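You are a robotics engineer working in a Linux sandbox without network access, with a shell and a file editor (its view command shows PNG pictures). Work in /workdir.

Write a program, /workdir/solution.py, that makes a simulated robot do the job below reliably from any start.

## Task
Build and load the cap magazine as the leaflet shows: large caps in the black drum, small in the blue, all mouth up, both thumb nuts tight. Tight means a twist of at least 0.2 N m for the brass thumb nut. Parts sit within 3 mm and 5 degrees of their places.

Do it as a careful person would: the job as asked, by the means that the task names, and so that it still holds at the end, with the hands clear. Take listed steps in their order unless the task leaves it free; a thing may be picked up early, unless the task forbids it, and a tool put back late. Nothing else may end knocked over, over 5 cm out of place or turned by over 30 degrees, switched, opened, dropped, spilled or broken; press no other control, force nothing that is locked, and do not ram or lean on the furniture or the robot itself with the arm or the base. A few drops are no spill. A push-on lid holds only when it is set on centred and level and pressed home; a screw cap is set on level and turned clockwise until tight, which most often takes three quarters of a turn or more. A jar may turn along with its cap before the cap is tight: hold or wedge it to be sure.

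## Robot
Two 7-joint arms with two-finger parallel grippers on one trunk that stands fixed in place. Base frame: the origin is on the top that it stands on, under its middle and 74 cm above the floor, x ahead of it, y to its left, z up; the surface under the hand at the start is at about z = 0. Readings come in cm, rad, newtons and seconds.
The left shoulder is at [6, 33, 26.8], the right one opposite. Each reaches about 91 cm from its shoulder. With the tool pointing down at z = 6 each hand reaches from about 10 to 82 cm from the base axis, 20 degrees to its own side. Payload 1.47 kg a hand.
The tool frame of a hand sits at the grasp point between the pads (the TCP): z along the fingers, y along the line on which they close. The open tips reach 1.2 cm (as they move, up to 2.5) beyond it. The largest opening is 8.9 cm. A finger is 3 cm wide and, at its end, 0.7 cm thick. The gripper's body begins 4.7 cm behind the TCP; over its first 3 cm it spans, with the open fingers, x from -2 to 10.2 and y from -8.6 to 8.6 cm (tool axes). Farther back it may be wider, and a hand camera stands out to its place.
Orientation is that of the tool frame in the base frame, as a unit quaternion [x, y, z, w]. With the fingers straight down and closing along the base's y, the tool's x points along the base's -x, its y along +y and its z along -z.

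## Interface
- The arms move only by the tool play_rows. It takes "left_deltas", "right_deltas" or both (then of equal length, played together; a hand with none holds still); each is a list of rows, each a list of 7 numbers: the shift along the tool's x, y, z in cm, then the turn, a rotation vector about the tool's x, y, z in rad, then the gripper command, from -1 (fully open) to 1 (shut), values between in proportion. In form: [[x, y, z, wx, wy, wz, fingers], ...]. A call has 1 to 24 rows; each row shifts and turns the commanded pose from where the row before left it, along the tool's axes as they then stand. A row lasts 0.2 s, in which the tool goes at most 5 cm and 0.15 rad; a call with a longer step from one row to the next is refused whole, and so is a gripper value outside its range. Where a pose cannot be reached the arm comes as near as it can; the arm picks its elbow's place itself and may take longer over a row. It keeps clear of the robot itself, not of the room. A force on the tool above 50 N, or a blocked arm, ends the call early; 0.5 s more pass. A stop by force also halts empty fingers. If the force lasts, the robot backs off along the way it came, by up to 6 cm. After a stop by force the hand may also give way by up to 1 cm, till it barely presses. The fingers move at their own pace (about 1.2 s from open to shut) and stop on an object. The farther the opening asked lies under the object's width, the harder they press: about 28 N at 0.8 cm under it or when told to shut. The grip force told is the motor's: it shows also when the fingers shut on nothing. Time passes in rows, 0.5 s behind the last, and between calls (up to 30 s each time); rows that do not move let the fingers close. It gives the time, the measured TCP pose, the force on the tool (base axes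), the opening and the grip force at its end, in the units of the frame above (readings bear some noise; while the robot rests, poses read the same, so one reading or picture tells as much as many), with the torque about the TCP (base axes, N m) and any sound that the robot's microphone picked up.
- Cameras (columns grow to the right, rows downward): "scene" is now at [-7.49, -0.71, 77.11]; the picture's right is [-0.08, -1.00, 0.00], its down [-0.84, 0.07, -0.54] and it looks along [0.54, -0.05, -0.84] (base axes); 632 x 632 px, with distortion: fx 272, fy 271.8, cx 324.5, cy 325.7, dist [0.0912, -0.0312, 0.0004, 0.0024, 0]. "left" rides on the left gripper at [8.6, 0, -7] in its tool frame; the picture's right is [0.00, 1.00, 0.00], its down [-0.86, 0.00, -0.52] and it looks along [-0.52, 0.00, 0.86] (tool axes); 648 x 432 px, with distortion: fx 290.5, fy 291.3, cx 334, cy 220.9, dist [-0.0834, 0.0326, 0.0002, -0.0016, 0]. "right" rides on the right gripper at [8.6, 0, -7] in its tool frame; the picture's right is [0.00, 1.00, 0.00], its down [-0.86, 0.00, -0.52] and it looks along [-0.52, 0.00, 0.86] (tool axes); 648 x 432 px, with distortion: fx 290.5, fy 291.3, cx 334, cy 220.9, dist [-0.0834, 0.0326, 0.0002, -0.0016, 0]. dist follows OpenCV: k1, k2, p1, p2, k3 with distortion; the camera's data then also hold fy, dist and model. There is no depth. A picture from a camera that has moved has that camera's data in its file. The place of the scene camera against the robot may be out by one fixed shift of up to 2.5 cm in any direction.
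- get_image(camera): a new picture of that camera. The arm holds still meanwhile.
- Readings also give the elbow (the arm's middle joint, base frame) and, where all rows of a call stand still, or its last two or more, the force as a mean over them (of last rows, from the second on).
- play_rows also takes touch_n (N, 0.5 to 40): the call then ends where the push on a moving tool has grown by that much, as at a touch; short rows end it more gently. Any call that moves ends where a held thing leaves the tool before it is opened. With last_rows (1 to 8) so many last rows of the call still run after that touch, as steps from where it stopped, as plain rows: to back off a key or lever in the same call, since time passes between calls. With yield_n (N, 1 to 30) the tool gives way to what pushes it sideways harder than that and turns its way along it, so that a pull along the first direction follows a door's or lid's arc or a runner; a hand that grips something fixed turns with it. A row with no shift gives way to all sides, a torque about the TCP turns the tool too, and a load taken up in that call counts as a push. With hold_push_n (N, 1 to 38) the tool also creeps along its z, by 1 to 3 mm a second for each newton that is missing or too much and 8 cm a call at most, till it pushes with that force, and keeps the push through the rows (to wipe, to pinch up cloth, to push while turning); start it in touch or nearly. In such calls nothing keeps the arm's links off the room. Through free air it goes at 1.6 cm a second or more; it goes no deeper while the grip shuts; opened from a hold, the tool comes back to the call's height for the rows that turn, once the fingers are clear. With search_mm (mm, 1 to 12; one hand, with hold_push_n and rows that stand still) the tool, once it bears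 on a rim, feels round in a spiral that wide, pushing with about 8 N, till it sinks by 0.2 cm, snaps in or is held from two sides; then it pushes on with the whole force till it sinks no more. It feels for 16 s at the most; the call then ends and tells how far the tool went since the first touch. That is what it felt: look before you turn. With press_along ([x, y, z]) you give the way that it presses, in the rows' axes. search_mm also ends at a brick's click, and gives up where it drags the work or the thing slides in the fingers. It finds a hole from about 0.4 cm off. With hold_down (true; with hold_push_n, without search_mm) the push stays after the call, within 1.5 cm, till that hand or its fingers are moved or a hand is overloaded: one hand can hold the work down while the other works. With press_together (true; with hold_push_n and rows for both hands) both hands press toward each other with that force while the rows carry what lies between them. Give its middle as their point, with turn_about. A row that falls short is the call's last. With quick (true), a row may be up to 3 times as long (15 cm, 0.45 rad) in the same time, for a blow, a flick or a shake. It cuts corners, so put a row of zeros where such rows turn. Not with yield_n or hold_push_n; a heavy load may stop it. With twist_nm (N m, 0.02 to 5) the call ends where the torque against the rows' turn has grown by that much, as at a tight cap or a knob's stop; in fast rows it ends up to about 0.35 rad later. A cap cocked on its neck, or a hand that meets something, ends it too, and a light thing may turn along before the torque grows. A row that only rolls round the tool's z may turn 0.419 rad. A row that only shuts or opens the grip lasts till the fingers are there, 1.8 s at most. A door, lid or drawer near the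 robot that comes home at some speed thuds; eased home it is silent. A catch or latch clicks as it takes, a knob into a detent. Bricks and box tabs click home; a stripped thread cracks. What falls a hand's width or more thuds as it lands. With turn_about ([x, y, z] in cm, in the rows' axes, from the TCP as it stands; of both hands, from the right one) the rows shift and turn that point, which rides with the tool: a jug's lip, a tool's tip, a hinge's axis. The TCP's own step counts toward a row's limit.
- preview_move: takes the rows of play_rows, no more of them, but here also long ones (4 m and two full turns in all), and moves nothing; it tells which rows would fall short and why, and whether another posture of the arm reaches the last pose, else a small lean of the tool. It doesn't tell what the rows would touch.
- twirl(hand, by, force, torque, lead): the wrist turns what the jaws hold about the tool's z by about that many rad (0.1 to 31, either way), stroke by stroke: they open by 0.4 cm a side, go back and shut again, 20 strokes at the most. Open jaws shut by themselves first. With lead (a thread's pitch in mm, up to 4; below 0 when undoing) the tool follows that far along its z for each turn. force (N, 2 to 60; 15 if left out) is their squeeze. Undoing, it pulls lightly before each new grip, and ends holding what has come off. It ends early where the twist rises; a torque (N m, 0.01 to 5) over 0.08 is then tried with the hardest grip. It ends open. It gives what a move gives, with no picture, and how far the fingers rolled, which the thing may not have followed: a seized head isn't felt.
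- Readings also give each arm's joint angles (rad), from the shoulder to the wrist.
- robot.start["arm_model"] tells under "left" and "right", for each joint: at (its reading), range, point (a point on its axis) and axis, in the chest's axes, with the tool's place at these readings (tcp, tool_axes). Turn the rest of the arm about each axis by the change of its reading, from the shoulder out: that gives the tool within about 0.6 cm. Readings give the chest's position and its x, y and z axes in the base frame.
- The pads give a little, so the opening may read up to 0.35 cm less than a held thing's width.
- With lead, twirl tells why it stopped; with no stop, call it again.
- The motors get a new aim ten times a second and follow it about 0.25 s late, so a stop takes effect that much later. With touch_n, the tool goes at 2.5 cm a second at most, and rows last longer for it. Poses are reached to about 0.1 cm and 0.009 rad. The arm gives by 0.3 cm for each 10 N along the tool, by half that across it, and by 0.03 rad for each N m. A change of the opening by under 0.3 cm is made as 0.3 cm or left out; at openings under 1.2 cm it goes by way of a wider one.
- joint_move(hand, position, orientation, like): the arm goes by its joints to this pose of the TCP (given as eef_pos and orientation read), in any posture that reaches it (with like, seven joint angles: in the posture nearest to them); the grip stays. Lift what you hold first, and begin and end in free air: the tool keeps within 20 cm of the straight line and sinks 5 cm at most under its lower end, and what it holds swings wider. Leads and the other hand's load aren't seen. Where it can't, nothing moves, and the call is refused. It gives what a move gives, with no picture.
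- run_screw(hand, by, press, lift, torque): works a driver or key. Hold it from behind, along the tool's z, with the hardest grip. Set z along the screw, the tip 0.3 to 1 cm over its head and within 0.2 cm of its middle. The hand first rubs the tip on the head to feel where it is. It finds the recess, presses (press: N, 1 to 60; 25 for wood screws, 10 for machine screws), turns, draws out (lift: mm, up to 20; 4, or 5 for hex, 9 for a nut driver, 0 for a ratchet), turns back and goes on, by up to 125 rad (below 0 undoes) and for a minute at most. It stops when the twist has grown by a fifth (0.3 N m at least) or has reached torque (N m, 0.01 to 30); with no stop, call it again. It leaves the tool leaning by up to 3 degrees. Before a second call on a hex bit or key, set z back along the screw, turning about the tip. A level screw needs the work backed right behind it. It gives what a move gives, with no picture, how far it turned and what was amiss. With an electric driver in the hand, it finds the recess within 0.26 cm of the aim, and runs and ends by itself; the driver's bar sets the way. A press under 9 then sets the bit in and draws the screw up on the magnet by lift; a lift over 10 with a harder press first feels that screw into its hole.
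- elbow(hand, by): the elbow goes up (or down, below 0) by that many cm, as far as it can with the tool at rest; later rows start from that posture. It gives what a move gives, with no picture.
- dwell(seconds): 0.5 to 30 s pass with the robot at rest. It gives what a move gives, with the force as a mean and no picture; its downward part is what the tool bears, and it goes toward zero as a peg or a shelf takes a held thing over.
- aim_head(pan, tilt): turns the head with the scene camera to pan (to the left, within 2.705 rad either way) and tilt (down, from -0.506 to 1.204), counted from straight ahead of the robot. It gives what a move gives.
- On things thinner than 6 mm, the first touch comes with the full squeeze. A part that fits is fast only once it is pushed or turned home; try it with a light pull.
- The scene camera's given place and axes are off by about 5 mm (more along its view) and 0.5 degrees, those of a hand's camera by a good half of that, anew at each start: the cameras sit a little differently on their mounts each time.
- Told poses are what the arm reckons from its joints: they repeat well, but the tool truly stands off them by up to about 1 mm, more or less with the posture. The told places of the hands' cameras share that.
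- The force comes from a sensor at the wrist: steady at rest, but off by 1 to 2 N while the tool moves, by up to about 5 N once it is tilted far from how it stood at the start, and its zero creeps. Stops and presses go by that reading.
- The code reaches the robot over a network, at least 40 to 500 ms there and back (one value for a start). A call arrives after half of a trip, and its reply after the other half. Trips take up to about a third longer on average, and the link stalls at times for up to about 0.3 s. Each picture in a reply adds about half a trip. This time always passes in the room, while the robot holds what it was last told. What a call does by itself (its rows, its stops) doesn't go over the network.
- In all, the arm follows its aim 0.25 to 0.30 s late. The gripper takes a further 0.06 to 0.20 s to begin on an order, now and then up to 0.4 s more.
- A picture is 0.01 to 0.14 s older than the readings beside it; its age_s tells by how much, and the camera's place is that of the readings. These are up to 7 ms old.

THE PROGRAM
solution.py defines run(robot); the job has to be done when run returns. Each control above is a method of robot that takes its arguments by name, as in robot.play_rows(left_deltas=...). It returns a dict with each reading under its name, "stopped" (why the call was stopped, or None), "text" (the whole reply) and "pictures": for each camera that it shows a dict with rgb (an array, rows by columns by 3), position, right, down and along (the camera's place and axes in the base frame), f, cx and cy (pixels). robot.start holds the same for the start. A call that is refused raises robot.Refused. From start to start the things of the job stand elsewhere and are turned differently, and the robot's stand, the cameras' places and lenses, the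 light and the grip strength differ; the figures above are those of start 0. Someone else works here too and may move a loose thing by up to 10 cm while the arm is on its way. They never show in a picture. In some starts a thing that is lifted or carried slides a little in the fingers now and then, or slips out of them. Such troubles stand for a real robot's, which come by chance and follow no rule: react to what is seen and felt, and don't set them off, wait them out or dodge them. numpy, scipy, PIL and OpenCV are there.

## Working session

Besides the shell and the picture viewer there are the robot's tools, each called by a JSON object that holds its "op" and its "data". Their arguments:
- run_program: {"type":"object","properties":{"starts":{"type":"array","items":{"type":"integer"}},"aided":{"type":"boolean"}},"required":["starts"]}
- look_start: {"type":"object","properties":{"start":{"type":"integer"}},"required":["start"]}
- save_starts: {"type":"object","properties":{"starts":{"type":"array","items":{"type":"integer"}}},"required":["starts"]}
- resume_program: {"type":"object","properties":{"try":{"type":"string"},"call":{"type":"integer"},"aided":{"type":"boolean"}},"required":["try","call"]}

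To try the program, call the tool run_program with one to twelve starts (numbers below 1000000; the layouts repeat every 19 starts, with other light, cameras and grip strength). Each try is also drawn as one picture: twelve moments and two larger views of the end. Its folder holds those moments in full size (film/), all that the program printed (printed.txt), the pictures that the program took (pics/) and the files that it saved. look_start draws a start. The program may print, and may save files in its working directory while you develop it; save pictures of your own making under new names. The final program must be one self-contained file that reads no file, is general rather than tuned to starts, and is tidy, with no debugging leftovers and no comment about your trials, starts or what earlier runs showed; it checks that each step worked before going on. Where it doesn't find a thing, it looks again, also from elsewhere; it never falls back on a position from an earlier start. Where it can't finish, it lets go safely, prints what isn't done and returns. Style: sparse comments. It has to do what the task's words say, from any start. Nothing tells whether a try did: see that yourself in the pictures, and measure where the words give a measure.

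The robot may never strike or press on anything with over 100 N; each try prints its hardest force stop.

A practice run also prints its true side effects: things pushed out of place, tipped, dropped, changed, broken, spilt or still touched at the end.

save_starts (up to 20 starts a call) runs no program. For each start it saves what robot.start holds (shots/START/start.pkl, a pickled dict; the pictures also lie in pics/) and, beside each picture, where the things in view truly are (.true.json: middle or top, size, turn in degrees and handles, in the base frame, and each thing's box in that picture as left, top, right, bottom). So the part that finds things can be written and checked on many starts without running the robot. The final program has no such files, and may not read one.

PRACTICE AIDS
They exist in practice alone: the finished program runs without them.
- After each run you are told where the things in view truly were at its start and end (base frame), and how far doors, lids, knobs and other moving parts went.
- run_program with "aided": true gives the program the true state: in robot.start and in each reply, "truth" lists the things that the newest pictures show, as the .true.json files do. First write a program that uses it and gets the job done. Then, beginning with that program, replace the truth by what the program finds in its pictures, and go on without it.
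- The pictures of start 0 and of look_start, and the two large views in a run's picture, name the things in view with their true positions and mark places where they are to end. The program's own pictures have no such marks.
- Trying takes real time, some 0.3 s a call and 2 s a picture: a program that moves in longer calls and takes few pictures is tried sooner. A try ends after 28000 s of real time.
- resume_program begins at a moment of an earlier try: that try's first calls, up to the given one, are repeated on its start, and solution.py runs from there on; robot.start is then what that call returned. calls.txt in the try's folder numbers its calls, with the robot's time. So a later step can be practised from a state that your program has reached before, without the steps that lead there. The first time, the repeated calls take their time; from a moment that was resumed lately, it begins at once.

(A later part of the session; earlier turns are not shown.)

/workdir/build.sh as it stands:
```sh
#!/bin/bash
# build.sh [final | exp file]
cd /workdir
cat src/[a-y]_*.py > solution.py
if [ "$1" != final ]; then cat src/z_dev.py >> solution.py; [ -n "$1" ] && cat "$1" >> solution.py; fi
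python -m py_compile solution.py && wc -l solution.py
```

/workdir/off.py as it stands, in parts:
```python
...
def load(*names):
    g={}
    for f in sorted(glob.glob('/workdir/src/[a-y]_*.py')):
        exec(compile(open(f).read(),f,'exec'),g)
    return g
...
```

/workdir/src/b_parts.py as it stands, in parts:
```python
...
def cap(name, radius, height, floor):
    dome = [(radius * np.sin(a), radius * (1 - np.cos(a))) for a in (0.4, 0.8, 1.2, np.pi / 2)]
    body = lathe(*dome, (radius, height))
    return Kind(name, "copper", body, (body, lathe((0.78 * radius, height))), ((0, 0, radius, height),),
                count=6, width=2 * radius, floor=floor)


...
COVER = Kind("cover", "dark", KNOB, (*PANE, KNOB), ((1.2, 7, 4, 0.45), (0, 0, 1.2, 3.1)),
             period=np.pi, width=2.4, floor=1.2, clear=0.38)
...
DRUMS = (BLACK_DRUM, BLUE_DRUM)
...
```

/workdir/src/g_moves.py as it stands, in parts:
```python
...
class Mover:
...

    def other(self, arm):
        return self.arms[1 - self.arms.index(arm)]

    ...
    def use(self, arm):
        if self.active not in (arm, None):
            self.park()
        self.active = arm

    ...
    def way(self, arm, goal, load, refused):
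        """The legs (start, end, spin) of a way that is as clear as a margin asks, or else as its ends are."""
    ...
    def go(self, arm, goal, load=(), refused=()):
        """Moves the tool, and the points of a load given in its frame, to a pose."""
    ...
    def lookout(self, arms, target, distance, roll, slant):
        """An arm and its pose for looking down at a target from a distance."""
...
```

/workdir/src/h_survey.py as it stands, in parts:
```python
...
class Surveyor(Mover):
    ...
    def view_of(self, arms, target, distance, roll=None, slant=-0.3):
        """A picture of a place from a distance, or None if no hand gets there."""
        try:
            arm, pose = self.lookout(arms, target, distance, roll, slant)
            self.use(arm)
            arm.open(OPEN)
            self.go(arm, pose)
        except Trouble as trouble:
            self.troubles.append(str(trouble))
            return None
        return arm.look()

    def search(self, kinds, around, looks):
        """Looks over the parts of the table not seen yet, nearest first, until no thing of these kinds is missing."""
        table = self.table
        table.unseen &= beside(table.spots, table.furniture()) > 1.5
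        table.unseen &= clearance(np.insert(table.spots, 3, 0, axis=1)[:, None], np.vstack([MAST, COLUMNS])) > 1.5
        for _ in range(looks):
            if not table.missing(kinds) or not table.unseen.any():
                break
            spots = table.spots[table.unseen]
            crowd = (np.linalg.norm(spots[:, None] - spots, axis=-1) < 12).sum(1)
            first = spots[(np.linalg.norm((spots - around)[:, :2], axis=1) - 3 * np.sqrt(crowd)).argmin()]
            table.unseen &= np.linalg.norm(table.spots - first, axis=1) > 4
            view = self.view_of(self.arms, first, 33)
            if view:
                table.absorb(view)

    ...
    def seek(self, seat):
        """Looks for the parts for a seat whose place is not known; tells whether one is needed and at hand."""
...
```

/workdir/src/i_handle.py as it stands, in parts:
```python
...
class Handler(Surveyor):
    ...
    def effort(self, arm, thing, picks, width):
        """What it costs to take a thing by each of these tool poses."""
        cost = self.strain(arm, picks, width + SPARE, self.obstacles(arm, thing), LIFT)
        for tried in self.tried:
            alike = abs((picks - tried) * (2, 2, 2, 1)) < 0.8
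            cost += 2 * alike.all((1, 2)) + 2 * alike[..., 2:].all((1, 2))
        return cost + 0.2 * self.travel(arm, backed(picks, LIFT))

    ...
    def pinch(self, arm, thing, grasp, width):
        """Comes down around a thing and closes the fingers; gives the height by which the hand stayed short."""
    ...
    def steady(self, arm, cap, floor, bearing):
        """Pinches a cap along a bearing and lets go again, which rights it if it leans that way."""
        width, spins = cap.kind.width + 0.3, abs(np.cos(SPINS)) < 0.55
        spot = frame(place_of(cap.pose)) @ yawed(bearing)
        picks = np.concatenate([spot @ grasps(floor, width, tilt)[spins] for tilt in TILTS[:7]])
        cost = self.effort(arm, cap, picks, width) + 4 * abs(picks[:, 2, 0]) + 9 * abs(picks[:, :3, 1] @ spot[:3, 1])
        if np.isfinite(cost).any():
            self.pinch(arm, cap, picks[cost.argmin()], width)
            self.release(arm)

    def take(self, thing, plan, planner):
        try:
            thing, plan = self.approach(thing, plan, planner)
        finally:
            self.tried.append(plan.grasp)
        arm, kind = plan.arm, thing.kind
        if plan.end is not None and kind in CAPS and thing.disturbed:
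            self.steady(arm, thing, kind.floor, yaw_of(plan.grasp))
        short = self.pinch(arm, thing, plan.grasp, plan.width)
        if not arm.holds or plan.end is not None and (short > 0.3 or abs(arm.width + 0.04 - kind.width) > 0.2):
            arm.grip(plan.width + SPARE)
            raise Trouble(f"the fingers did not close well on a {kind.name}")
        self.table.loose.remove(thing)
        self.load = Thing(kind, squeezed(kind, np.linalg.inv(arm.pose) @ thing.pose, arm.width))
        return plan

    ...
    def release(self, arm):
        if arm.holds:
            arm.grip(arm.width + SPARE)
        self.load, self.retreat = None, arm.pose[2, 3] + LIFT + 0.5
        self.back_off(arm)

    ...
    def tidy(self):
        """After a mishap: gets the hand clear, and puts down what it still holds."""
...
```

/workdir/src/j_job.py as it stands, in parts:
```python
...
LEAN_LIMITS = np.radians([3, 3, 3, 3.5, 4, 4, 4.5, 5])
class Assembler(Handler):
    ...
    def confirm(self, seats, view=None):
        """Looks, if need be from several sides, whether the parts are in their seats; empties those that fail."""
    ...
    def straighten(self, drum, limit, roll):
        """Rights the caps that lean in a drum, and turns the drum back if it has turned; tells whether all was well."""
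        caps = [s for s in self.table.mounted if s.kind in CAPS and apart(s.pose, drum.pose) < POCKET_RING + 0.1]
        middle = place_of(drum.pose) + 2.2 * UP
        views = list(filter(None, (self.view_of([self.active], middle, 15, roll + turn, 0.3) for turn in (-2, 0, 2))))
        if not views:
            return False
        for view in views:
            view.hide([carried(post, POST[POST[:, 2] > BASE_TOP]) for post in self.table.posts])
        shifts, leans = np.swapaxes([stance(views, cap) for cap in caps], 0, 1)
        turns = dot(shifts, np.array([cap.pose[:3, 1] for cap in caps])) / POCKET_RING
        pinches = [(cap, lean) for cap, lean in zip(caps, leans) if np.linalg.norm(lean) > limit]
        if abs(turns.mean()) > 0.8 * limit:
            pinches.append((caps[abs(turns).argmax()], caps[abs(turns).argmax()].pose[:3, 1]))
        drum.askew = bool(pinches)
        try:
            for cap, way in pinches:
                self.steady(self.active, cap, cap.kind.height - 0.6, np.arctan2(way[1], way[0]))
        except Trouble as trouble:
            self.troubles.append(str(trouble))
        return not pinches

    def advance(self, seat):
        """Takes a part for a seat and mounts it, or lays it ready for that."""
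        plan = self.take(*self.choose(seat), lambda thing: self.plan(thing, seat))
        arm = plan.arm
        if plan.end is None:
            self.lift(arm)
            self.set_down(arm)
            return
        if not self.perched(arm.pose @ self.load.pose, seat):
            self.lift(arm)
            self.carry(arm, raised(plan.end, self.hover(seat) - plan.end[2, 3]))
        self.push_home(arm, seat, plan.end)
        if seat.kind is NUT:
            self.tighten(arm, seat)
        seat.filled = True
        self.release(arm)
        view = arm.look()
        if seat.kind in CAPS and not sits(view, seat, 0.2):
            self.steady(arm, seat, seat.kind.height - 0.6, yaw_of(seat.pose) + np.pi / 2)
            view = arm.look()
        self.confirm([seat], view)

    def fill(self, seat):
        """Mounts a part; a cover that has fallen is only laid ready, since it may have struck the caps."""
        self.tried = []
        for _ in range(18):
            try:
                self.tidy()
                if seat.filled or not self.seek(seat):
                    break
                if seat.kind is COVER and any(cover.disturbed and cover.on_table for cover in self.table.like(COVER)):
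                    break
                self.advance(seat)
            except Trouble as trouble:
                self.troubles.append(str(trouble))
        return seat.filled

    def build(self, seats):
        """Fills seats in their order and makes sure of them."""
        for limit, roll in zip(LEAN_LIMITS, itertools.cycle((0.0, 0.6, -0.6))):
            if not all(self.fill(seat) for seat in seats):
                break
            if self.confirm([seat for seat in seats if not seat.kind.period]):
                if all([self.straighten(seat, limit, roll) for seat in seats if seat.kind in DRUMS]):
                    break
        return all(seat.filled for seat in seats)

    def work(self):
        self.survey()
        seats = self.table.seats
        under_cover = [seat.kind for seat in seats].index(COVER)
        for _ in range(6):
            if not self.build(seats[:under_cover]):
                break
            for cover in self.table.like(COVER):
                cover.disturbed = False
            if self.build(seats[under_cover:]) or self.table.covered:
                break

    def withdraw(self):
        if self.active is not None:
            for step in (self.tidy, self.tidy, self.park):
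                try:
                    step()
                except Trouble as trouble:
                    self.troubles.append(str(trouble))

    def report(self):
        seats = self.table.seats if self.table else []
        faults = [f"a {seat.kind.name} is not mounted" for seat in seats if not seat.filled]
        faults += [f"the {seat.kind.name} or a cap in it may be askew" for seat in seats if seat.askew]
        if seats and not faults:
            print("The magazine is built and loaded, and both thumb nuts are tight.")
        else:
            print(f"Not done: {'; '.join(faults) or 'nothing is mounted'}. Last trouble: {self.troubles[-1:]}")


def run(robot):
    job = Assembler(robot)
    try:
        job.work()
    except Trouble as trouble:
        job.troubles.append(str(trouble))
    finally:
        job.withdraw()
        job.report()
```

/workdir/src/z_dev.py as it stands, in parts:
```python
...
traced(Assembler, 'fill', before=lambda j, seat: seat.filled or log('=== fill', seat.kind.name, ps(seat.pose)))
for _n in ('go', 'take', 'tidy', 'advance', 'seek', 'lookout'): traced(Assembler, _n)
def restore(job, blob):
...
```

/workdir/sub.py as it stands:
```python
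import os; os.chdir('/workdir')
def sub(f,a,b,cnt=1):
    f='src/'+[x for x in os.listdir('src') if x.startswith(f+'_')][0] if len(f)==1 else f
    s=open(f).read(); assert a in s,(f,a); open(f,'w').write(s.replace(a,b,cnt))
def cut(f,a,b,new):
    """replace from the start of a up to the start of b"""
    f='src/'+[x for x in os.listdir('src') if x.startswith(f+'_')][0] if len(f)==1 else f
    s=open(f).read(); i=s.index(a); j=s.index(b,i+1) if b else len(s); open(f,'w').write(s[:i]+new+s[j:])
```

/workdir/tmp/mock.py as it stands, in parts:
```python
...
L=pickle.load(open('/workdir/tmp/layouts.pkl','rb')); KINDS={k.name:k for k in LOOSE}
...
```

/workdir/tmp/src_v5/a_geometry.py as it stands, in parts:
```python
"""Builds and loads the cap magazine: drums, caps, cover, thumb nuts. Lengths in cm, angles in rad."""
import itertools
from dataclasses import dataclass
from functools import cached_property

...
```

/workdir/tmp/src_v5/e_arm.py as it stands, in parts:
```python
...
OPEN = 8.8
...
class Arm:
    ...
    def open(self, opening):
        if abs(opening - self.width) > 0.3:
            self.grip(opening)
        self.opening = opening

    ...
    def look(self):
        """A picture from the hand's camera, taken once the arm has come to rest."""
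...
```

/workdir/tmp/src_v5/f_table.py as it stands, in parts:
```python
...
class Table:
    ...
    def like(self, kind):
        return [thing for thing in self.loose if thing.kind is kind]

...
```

```bash
cd /workdir; python - <<'E'
from sub import *
sub('a','import itertools\n','import itertools\nfrom contextlib import contextmanager\n')
sub('g','''    def other(self, arm):''','''    @contextmanager
    def attempt(self):
        """Ends a block at a trouble, which is noted."""
        try:
            yield
        except Trouble as trouble:
            self.troubles.append(str(trouble))

    def other(self, arm):''')
cut('h','        try:\n            arm, pose = self.lookout','    def search(','''        with self.attempt():
            arm, pose = self.lookout(arms, target, distance, roll, slant)
            self.use(arm)
            arm.open(OPEN)
            self.go(arm, pose)
            return arm.look()
        return None

''')
cut('i','        cost = self.effort(arm, cap, picks, width) +','    def take(self','''        cost = self.effort(arm, cap, picks, width + 0.5) + 4 * abs(picks[:, 2, 0])
        cost += 9 * abs(picks[:, :3, 1] @ spot[:3, 1])
        if np.isfinite(cost).any():
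            self.tried.append(picks[cost.argmin()])
            self.pinch(arm, cap, self.tried[-1], width)
            self.release(arm)

''')
cut('j','        try:\n            for cap, way in pinches','        return not pinches','''        for cap, way in pinches:
            self.steady(self.active, cap, cap.kind.height - 0.6, np.arctan2(way[1], way[0]))
''')
sub('j','        seat.filled = True\n        self.release(arm)','        seat.filled, self.tried = True, []\n        self.release(arm)')
cut('j','        self.tried = []\n        for _ in range(18)','    def work(self)','''        for _ in range(18):
            with self.attempt():
                self.tidy()
                if seat.filled or not self.seek(seat):
                    break
                if seat.kind is COVER and any(cover.disturbed and cover.on_table for cover in self.table.like(COVER)):
                    break
                self.advance(seat)
        return seat.filled

    def build(self, seats):
        """Fills seats in their order and makes sure of them."""
        for limit, roll in zip(LEAN_LIMITS, itertools.cycle((0.0, 0.6, -0.6))):
            if not all(self.fill(seat) for seat in seats):
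                break
            with self.attempt():
                present = self.confirm([seat for seat in seats if not seat.kind.period])
                if present and all([self.straighten(seat, limit, roll) for seat in seats if seat.kind in DRUMS]):
                    break
        return all(seat.filled for seat in seats)

''')
cut('j','                try:\n                    step()','    def report','''                with self.attempt():
                    step()

''')
cut('j','    try:\n        job.work()',None,'''    try:
        with job.attempt():
            job.work()
    finally:
        job.withdraw()
        job.report()
''')
sub('z',"'seek', 'lookout')","'seek', 'lookout', 'steady')")
E
./build.sh
cp -r src tmp/src_v6; for s in 21 32 20; do echo == $s; grep -B12 -A3 "TROUBLE" runs/026_start$s/log.txt | grep -v "absorb\|preview" | cut -c1-200 | head -60; done
```

```text
2004 solution.py
== 21
=== fill small cap [ 35.03 -22.18   1.9 ] yaw -89.9 tilt 0.0
  plan small cap [ 28.28 -26.96   0.8 ] ('right', np.float64(2.61), '[ 28.38 -26.6    3.57] yaw -105.0 tilt 31.5', '')
[211] t=333.2 joint_move r n=0  [ 28.43 -26.52   7.81] yaw -105.2 tilt 31.6 w=2.2 gf=0.0 F=[0.3, 0.1, 0.0] q=[0.6, -0.2, -0.0, 2.7, -0.4, 1.1, -0.4]  
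[212] picture right
  examine small cap [ 28.3  -26.98   0.  ] yaw -0.0 tilt 0.0 0.81 moved 0.02 TRUE small weld cap d=[ 0.    0.08 -0.  ] dyaw 0.0 tilt 0
  plan small cap [ 28.3  -26.98   0.8 ] ('right', np.float64(2.44), '[ 28.39 -26.61   3.57] yaw -105.0 tilt 31.5', '')
[213] t=335.9 play_rows r n=2  [ 28.33 -26.67   5.28] yaw -104.9 tilt 31.4 w=2.2 gf=0.1 F=[0.4, 0.0, 0.0] q=[0.6, -0.1, -0.0, 2.7, -0.4, 1.0, -0.4]  
[215] t=337.8 play_rows r n=4 {'touch_n': 5} [ 28.46 -26.63   3.62] yaw -104.9 tilt 31.4 w=2.2 gf=0.1 F=[0.3, 0.0, 0.4] q=[0.6, -0.0, -0.0, 2.7, -0.5, 0.9, -0.4]  
[216] t=339.2 play_rows r n=1  [ 28.44 -26.66   3.61] yaw -104.9 tilt 31.4 w=0.38 gf=0.0 F=[0.3, -0.1, 0.1] q=[0.6, -0.0, -0.0, 2.7, -0.5, 0.9, -0.4]  
[217] t=340.6 play_rows r n=1  [ 28.44 -26.67   3.61] yaw -104.9 tilt 31.4 w=2.2 gf=0.1 F=[0.4, 0.1, 0.1] q=[0.6, -0.0, -0.0, 2.7, -0.5, 0.9, -0.4]  
  TROUBLE in take: the fingers did not close well on a small cap
[218] t=342.0 play_rows r n=3  [ 28.45 -26.58   7.77] yaw -104.8 tilt 31.3 w=2.2 gf=0.1 F=[0.2, 0.1, -0.1] q=[0.6, -0.2, -0.0, 2.7, -0.4, 1.1, -0.4]  
  plan small cap [ 28.3  -26.98   0.8 ] ('left', np.float64(3.36), '[ 28.3  -26.98   3.16] yaw 60.0 tilt 0.0', '')
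[219] t=345.6 joint_move r n=0  [ 20.06 -60.62  39.1 ] yaw 117.0 tilt 0.2 w=2.2 gf=0.1 F=[0.1, 0.1, -0.3] q=[-1.1, -0.5, 0.0, 2.1, 0.0, 1.6, 0.0]  
[220] t=347.6 play_rows l n=1  [20.08 60.64 39.  ] yaw -117.0 tilt 0.2 w=2.27 gf=0.0 F=[0.1, -0.7, 0.7] q=[-1.1, -0.5, 0.0, 2.1, -0.0, 1.6, 0.0]  
[221] t=351.2 joint_move l n=0  [36.95 32.94 39.03] yaw 180.0 tilt 0.1 w=2.27 gf=0.0 F=[0.2, -0.5, 0.7] q=[-0.0, -0.5, 0.0, 2.1, 0.0, 1.6, 0.0]  
[222] t=353.6 joint_move l n=0  [ 28.25 -27.02   7.32] yaw 59.9 tilt 0.2 w=2.27 gf=0.1 F=[0.5, -0.7, 0.9] q=[1.2, 0.7, 0.0, 1.4, -0.0, 1.0, -0.9]  
[223] picture left
  TROUBLE in examine: the small cap is not where it was
  plan small cap [ 24.72 -25.72   0.8 ] ('left', np.float64(5.58), '[ 25.39 -25.54   3.54] yaw 15.0 tilt 40.1', '')
[224] t=358.1 play_rows l n=7  [ 28.27 -26.94  32.01] yaw 60.0 tilt 0.1 w=2.27 gf=0.0 F=[0.3, -0.2, 0.5] q=[1.2, 0.7, 0.1, 0.8, -0.0, 1.7, -0.9]  
[225] t=360.2 joint_move l n=0  [ 25.4  -25.51  32.01] yaw 14.8 tilt 40.0 w=2.27 gf=0.1 F=[-0.1, -0.5, 0.7] q=[1.0, 0.7, -0.0, 0.9, 0.7, 1.7, -1.9]  
== 32
  held large cap fit shift [0. 0. 0.] 0.0 TRUE large weld cap d=[ 0.08 -0.09  0.04] dyaw 0.0 tilt 0
[66] t=111.2 play_rows r n=2 {'touch_n': 5} [53.73 -0.11  6.78] yaw 179.5 tilt 11.7 w=1.55 gf=22.7 F=[0.0, -0.2, -0.3] q=[0.7, 0.5, -0.1, 1.9, -0.1, 0.6, 0.8]  
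[67] t=112.9 play_rows r n=5 {'touch_n': 5} [53.64 -0.07  5.68] yaw 179.7 tilt 11.7 w=1.55 gf=23.1 F=[0.2, 0.1, 0.3] q=[0.7, 0.5, -0.1, 2.0, -0.1, 0.5, 0.8]  
[68] t=114.1 play_rows r n=1  [53.63 -0.07  5.66] yaw 179.5 tilt 11.6 w=2.48 gf=0.0 F=[-0.1, -0.2, -0.2] q=[0.7, 0.5, -0.1, 2.0, -0.1, 0.5, 0.8]  
[69] t=115.5 play_rows r n=4  [53.61 -0.09 10.32] yaw 179.7 tilt 11.7 w=2.48 gf=0.0 F=[0.1, -0.1, -0.2] q=[0.7, 0.4, -0.1, 1.9, -0.1, 0.6, 0.8]  
[70] picture right
  confirm True ['TRUE large weld cap d=[ 0.04 -0.05  0.  ] dyaw 0.0 tilt 0'] []
=== fill large cap [55.75 -3.17  1.7 ] yaw -120.1 tilt 0.0
  plan large cap [71.4  -0.75  1.  ] ('right', np.float64(2.23), '[71.2  -0.87  3.56] yaw -150.0 tilt 11.5', '')
[71] t=118.0 joint_move r n=0  [71.21 -0.89  7.75] yaw -149.8 tilt 11.4 w=2.48 gf=0.0 F=[0.1, -0.3, -0.1] q=[0.4, 0.9, 0.0, 1.1, -0.0, 0.9, -0.1]  
[72] picture right
  TROUBLE in examine: the large cap is not where it was
  plan large cap [76.36 -2.41  1.  ] ('right', np.float64(2.44), '[76.22 -2.41  3.7 ] yaw 180.0 tilt 22.9', '')
[73] t=120.5 joint_move r n=0  [76.2 -2.5  7.9] yaw -179.8 tilt 22.8 w=2.48 gf=0.1 F=[0.0, -0.3, -0.2] q=[0.4, 1.0, -0.0, 1.1, -0.3, 0.7, 0.6]  
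[74] picture right
  examine large cap [76.42 -2.35  0.  ] yaw -0.0 tilt 0.0 0.71 moved 0.09 TRUE large weld cap d=[-0.02  0.05  0.  ] dyaw 0.0 tilt 0
  plan large cap [76.42 -2.35  1.  ] ('right', np.float64(2.27), '[76.28 -2.35  3.7 ] yaw 180.0 tilt 22.9', '')
  steadied TRUE large weld cap d=[-0.02  0.05  0.  ] dyaw 0.0 tilt 0
[75] t=122.7 play_rows r n=2  [76.2  -2.32  5.69] yaw 179.8 tilt 22.8 w=2.48 gf=0.0 F=[0.1, -0.1, -0.3] q=[0.4, 1.0, -0.0, 1.1, -0.3, 0.7, 0.6]  
[77] t=124.2 play_rows r n=4 {'touch_n': 5} [76.33 -2.43  3.63] yaw 179.7 tilt 22.8 w=2.48 gf=0.0 F=[-0.1, -0.2, -0.2] q=[0.4, 1.1, -0.0, 1.1, -0.3, 0.6, 0.6]  
[78] t=126.0 play_rows r n=1  [76.34 -2.39  3.67] yaw -179.7 tilt 22.7 w=1.51 gf=19.7 F=[0.1, -0.3, -0.2] q=[0.4, 1.1, -0.0, 1.1, -0.3, 0.6, 0.6]  
[79] t=127.2 play_rows r n=3  [76.24 -2.42  7.89] yaw -179.8 tilt 22.7 w=1.51 gf=19.2 F=[0.1, -0.3, -0.8] q=[0.4, 1.0, -0.0, 1.1, -0.3, 0.7, 0.6]  
[80] t=128.9 play_rows r n=13  [67.88 -2.74  8.2 ] yaw 142.5 tilt 23.3 w=0.76 gf=0.0 F=[0.0, -0.4, -0.3] q=[0.7, 0.8, -0.3, 1.4, -0.3, 0.8, 1.4] STOP stopped in row 6 (right hand): the held thing left
  TROUBLE in go: stopped in row 6 (right hand): the held thing left the tool; the commanded pose is now the measured one
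[81] t=131.0 play_rows r n=1  [67.88 -2.77  8.19] yaw 142.7 tilt 23.3 w=8.8 gf=0.1 F=[-0.1, -0.2, -0.2] q=[0.7, 0.8, -0.3, 1.4, -0.3, 0.8, 1.4]  
[82] t=132.3 play_rows r n=3  [65.79 -0.69 14.32] yaw 135.0 tilt 20.0 w=8.8 gf=0.1 F=[0.0, -0.3, -0.2] q=[0.8, 0.8, -0.3, 1.2, -0.2, 1.1, 1.5]  
[83] picture right
--
=== fill small cap [42.76 -0.03  1.9 ] yaw 179.9 tilt 0.0
  plan small cap [61.67  7.16  0.8 ] ('right', np.float64(5.24), '[61.67  7.01  3.55] yaw -90.0 tilt 22.9', '')
[298] t=412.2 joint_move r n=0  [61.57  7.08  7.67] yaw -89.9 tilt 23.0 w=2.21 gf=0.1 F=[0.5, -0.1, -0.4] q=[0.5, 0.8, 0.0, 1.4, 0.5, 0.8, -1.3]  
[299] picture right
  examine small cap [62.04  7.03  0.  ] yaw -0.0 tilt 0.0 0.71 moved 0.0 TRUE small weld cap d=[-0.04  0.07 -0.  ] dyaw 0.0 tilt 0
  plan small cap [62.04  7.03  0.8 ] ('right', np.float64(5.1), '[62.04  6.89  3.55] yaw -90.0 tilt 22.9', '')
[300] t=414.6 play_rows r n=2  [62.1   6.74  5.37] yaw -90.1 tilt 22.8 w=2.21 gf=0.1 F=[0.4, -0.1, -0.3] q=[0.5, 0.8, 0.0, 1.4, 0.5, 0.7, -1.4]  
[302] t=416.4 play_rows r n=4 {'touch_n': 5} [62.05  7.07  3.86] yaw -90.0 tilt 22.8 w=2.25 gf=0.7 F=[1.6, 2.2, 0.2] q=[0.5, 0.9, 0.1, 1.4, 0.5, 0.7, -1.4] STOP stopped in row 4 (right hand): the forc
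[303] t=418.2 play_rows r n=1  [61.96  7.01  3.89] yaw -89.8 tilt 23.3 w=1.24 gf=22.2 F=[-0.6, 3.0, 0.8] q=[0.5, 0.8, 0.1, 1.4, 0.5, 0.7, -1.4]  
[304] t=419.6 play_rows r n=1  [61.9   7.06  3.83] yaw -89.9 tilt 23.2 w=2.25 gf=0.0 F=[-1.9, 2.7, 1.3] q=[0.5, 0.8, 0.1, 1.4, 0.5, 0.7, -1.4]  
  TROUBLE in take: the fingers did not close well on a small cap
[305] t=420.9 play_rows r n=3  [62.01  6.87  7.82] yaw -90.2 tilt 23.0 w=2.29 gf=0.2 F=[0.4, 0.0, -0.1] q=[0.5, 0.8, 0.0, 1.4, 0.5, 0.8, -1.3]  
  plan small cap [62.04  7.03  0.8 ] ('left', np.float64(7.12), '[62.04  8.07  3.43] yaw 90.0 tilt 48.7', '')
[306] t=423.7 joint_move r n=0  [ 36.97 -33.03  38.98] yaw 179.8 tilt 0.2 w=2.29 gf=0.2 F=[0.2, -0.1, -0.2] q=[-0.0, -0.5, 0.0, 2.1, 0.0, 1.6, 0.0]  
== 20
  examine small cap [ 17.74 -49.07   0.  ] yaw -0.0 tilt 0.0 0.67 moved 0.14 TRUE small weld cap d=[-0.14 -0.03 -0.  ] dyaw 0.0 tilt 0
  plan small cap [ 17.74 -49.07   0.8 ] ('right', np.float64(13.81), '[ 17.11 -49.07   2.96] yaw 180.0 tilt 11.5', 'RESCUE w 1.30')
[236] t=328.5 play_rows r n=4  [ 17.14 -49.07   7.1 ] yaw 180.0 tilt 11.3 w=2.28 gf=0.1 F=[0.3, 0.9, 0.6] q=[-0.7, -0.6, -0.1, 3.1, -0.3, 0.9, -0.6]  
[237] picture right
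  examine small cap [ 17.58 -49.05   0.  ] yaw -0.0 tilt 0.0 0.71 moved 0.16 TRUE small weld cap d=[ 0.02 -0.05 -0.  ] dyaw 0.0 tilt 0
  plan small cap [ 17.58 -49.05   0.8 ] ('right', np.float64(5.09), '[ 17.96 -49.05   3.57] yaw 180.0 tilt 31.5', '')
[238] t=331.3 play_rows r n=4  [ 18.1  -49.12   7.81] yaw -179.7 tilt 31.3 w=2.28 gf=0.1 F=[-0.3, 1.5, 0.4] q=[-0.7, -0.3, 0.1, 2.8, -0.3, 1.1, -0.4]  
[239] picture right
  examine small cap [ 17.7  -49.02   0.  ] yaw -0.0 tilt 0.0 0.67 moved 0.13 TRUE small weld cap d=[-0.1  -0.08 -0.  ] dyaw 0.0 tilt 0
  plan small cap [ 17.7  -49.02   0.8 ] ('right', np.float64(13.18), '[ 17.07 -49.02   2.96] yaw 180.0 tilt 11.5', 'RESCUE w 1.30')
  TROUBLE in take: there is no way to take the small cap
  plan small cap [ 17.7  -49.02   0.8 ] ('right', np.float64(13.73), '[ 17.62 -49.02   3.1 ] yaw 180.0 tilt 22.9', 'RESCUE w 1.30')
[240] t=336.1 play_rows r n=3  [ 17.67 -48.97   7.32] yaw 179.9 tilt 23.2 w=2.28 gf=0.0 F=[-0.3, 1.1, 0.1] q=[-0.7, -0.4, -0.0, 2.9, -0.3, 1.0, -0.5]  
[241] picture right
```

```bash
cd /workdir; (timeout 560 python tmp/mock.py 0,1,2,3,4,5,6,7,8 0.2 1 > tmp/m1.txt 2>&1 &); timeout 560 python tmp/mock.py 9,10,11,12,13,14,15,16,17,18 0.2 1 > tmp/m2.txt 2>&1; sleep 5; cat tmp/m1.txt tmp/m2.txt | cut -c1-260
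```

```text
0 OK   t=1362 think=90 calls=704 takes=47 rescues=22 slant=2.3 maxcost=16.4 {} ['COLLISION -0.47 right at [ 36.61 -14.34   7.29]'] drops 13
1 OK   t=1335 think=109 calls=675 takes=44 rescues=18 slant=1.3 maxcost=18.1 {} [] drops 12
2 OK   t=1168 think=65 calls=564 takes=35 rescues=12 slant=2.2 maxcost=13.5 {'the large cap has left the fingers': 1} [] drops 9
3 OK   t=870 think=34 calls=397 takes=25 rescues=5 slant=2.2 maxcost=9.9 {'the blue drum has left the fingers': 1} [] drops 4
9 OK   t=763 think=29 calls=329 takes=20 rescues=2 slant=2.2 maxcost=9.1 {} [] drops 1
10 OK   t=845 think=38 calls=382 takes=25 rescues=5 slant=2.2 maxcost=10.2 {} [] drops 3
11 OK   t=1112 think=78 calls=558 takes=37 rescues=14 slant=2.2 maxcost=16.8 {'the small cap has left the fingers': 1, 'the thumb nut has left the fingers': 1} [] drops 8
12 OK   t=1252 think=74 calls=621 takes=40 rescues=13 slant=2.2 maxcost=13.3 {} ['COLLISION -0.51 left at [42.93 -0.44  7.9 ]'] drops 11
13 OK   t=793 think=29 calls=331 takes=19 rescues=0 slant=2.3 maxcost=6.2 {} [] drops 2
14 OK   t=905 think=44 calls=416 takes=27 rescues=7 slant=2.2 maxcost=13.2 {} [] drops 4
15 FAIL ['small cap'] t=331 think=115 calls=211 takes=14 rescues=0 slant=0.0 maxcost=5.8 {'there is no way to take a small cap': 18} [] drops 1
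16 OK   t=977 think=52 calls=456 takes=30 rescues=9 slant=2.2 maxcost=10.0 {} [] drops 5
```

```bash
cd /workdir; cat tmp/m1.txt | cut -c1-200 | tail -3; (timeout 500 python tmp/mock.py 4 0.2 1 v > tmp/m1.txt 2>&1 &); timeout 500 python tmp/mock.py 15 0.2 1 v > tmp/m2.txt 2>&1; tail -32 tmp/m2.txt | cut -c1-200 | head -16; tail -40 tmp/m1.txt | cut -c1-160; python -c "
import pickle; L=pickle.load(open('tmp/layouts.pkl','rb')); print(L[15]['bench'].round(2))"
```

```text
1 OK   t=1335 think=109 calls=675 takes=44 rescues=18 slant=1.3 maxcost=18.1 {} [] drops 12
2 OK   t=1168 think=65 calls=564 takes=35 rescues=12 slant=2.2 maxcost=13.5 {'the large cap has left the fingers': 1} [] drops 9
3 OK   t=870 think=34 calls=397 takes=25 rescues=5 slant=2.2 maxcost=9.9 {'the blue drum has left the fingers': 1} [] drops 4
t=117 take large cap [29.27 32.09  1.  ] right cost 1.8 tilt 0 
t=137 take large cap [10.53 -3.52  1.  ] right cost 1.9 tilt 23 
t=163 take large cap [ 5.66 12.3   1.  ] left cost 2.7 tilt 32 
t=183 take large cap [15.58 28.48  1.  ] left cost 3.8 tilt 32 
t=201 take large cap [22.83  7.2   1.  ] left cost 4.7 tilt 23 
t=219 take small cap [ 35.77 -19.09   0.8 ] left cost 0.1 tilt 0 
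t=243 take small cap [ 36.93 -33.99   0.8 ] right cost 0.4 tilt 0 
t=261 take small cap [ 15.55 -16.75   0.8 ] right cost 1.6 tilt 11 
t=278 take small cap [ 11.37 -15.49   0.8 ] right cost 2.3 tilt 32 
t=296 take small cap [ 16.5  -25.76   0.8 ] right cost 2.6 tilt 32 
   DROP small cap [ 18.77 -21.95   0.65]
   trouble: the held thing left the tool
t=315 take small cap [ 10.23 -24.7    0.8 ] right cost 5.8 tilt 32 
   trouble: there is no way to take a small cap
   trouble: there is no way to take a small cap
   trouble: there is no way to take a small cap
[[ 1.    0.    0.   29.97]
 [-0.    1.    0.   -2.89]
 [ 0.    0.    1.    0.  ]
 [ 0.    0.    0.    1.  ]]
```

```bash
cd /workdir; ps aux | grep mock | head; pkill -f mock.py; timeout 200 python -u tmp/mock.py 4 0.2 1 v > tmp/m1.txt 2>&1; tail -30 tmp/m1.txt | cut -c1-160; python -c "
import pickle; L=pickle.load(open('tmp/layouts.pkl','rb'))
for n in (15,4): print(L[n]['bench'][:2].round(2),[(k,P[:2,3].round(1).tolist(),P[:2,0].round(2).tolist()) for k,P in L[n]['things'] if 'holder' in k or 'cover' in k or 'nut' in k])"
```

```text
agent     9335  0.0  0.0   7696  3268 ?        S    17:19   0:00 timeout 500 python tmp/mock.py 4 0.2 1 v
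agent     9367  0.0  0.0   4320  2656 ?        S    17:22   0:00 grep mock
t=491 take small cap [46.38 18.98  0.8 ] right cost 0.3 tilt 0 
t=509 take small cap [ 35.51 -39.33   0.65] right cost 9.3 tilt 0 RESCUE 1.3
t=534 take small cap [49.38 18.93  0.65] right cost 1.0 tilt 62 RESCUE 1.3
t=566 take small cap [43.38 19.03  0.8 ] right cost 0.1 tilt 0 
t=583 take small cap [ 25.86 -15.05   0.65] right cost 9.3 tilt 11 RESCUE 1.3
t=604 take small cap [49.33 15.93  0.65] right cost 1.0 tilt 62 RESCUE 1.3
t=635 take small cap [46.43 21.98  0.8 ] right cost 0.2 tilt 0 
   DROP small cap [39.43 11.82  0.65]
   trouble: the held thing left the tool
t=652 take small cap [39.43 11.82  0.65] right cost 11.6 tilt 0 RESCUE 1.6
t=672 take small cap [49.38 18.93  0.65] right cost 1.0 tilt 62 RESCUE 1.3
t=704 take small cap [43.38 19.03  0.8 ] right cost 0.1 tilt 0 
   trouble: there is no way to take a small cap
   trouble: there is no way to take a small cap
   trouble: there is no way to take a small cap
   trouble: there is no way to take a small cap
   trouble: there is no way to take a small cap
   trouble: there is no way to take a small cap
   trouble: there is no way to take a small cap
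   trouble: there is no way to take a small cap
   trouble: there is no way to take a small cap
   trouble: there is no way to take a small cap
   trouble: there is no way to take a small cap
   trouble: there is no way to take a small cap
   trouble: there is no way to take a small cap
   trouble: there is no way to take a small cap
   trouble: there is no way to take a small cap
   trouble: there is no way to take a small cap
   trouble: there is no way to take a small cap
   trouble: there is no way to take a small cap
[[ 1.    0.    0.   29.97]
 [-0.    1.    0.   -2.89]] [('cover', [43.9, -4.4], [0.97, 0.25]), ('thumb nut', [21.0, -12.9], [1.0, 0.0]), ('cap holder', [23.6, -25.4], [-1.0, 0.0]), ('thumb nut', [16.3, -6.5], [1.0, 0.0]), ('cap holder', [23.4, 19.4], [-1.0, 0.0])]
[[ 1.000e+00  2.000e-02  0.000e+00  3.502e+01]
 [-2.000e-02  1.000e+00  0.000e+00 -2.840e+00]] [('thumb nut', [36.0, -21.6], [1.0, 0.0]), ('cap holder', [28.3, 20.2], [1.0, 0.01]), ('cover', [49.8, -4.1], [-0.98, 0.19]), ('thumb nut', [25.4, -1.6], [1.0, 0.0]), ('cap holder', [28.6, -25.6], [1.0, 0.01])]
```

```bash
cd /workdir; ls; wc -l src/*.py; cat build.sh
```

```text
__pycache__
build.sh
exp_head.py
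geo1.py
geo2.py
geo3.py
geo4.py
kin0.py
lg.sh
mont.py
off.py
pics
runs
shots
solution.py
src
start0
sub.py
tmp
vis0.py
   92 src/a_geometry.py
  113 src/b_parts.py
  170 src/c_vision.py
  281 src/d_finding.py
  290 src/e_arm.py
  178 src/f_table.py
  157 src/g_moves.py
  137 src/h_survey.py
  269 src/i_handle.py
  203 src/j_job.py
  114 src/z_dev.py
 2004 total
#!/bin/bash
# build.sh [final | exp file]
cd /workdir
cat src/[a-y]_*.py > solution.py
if [ "$1" != final ]; then cat src/z_dev.py >> solution.py; [ -n "$1" ] && cat "$1" >> solution.py; fi
python -m py_compile solution.py && wc -l solution.py
```

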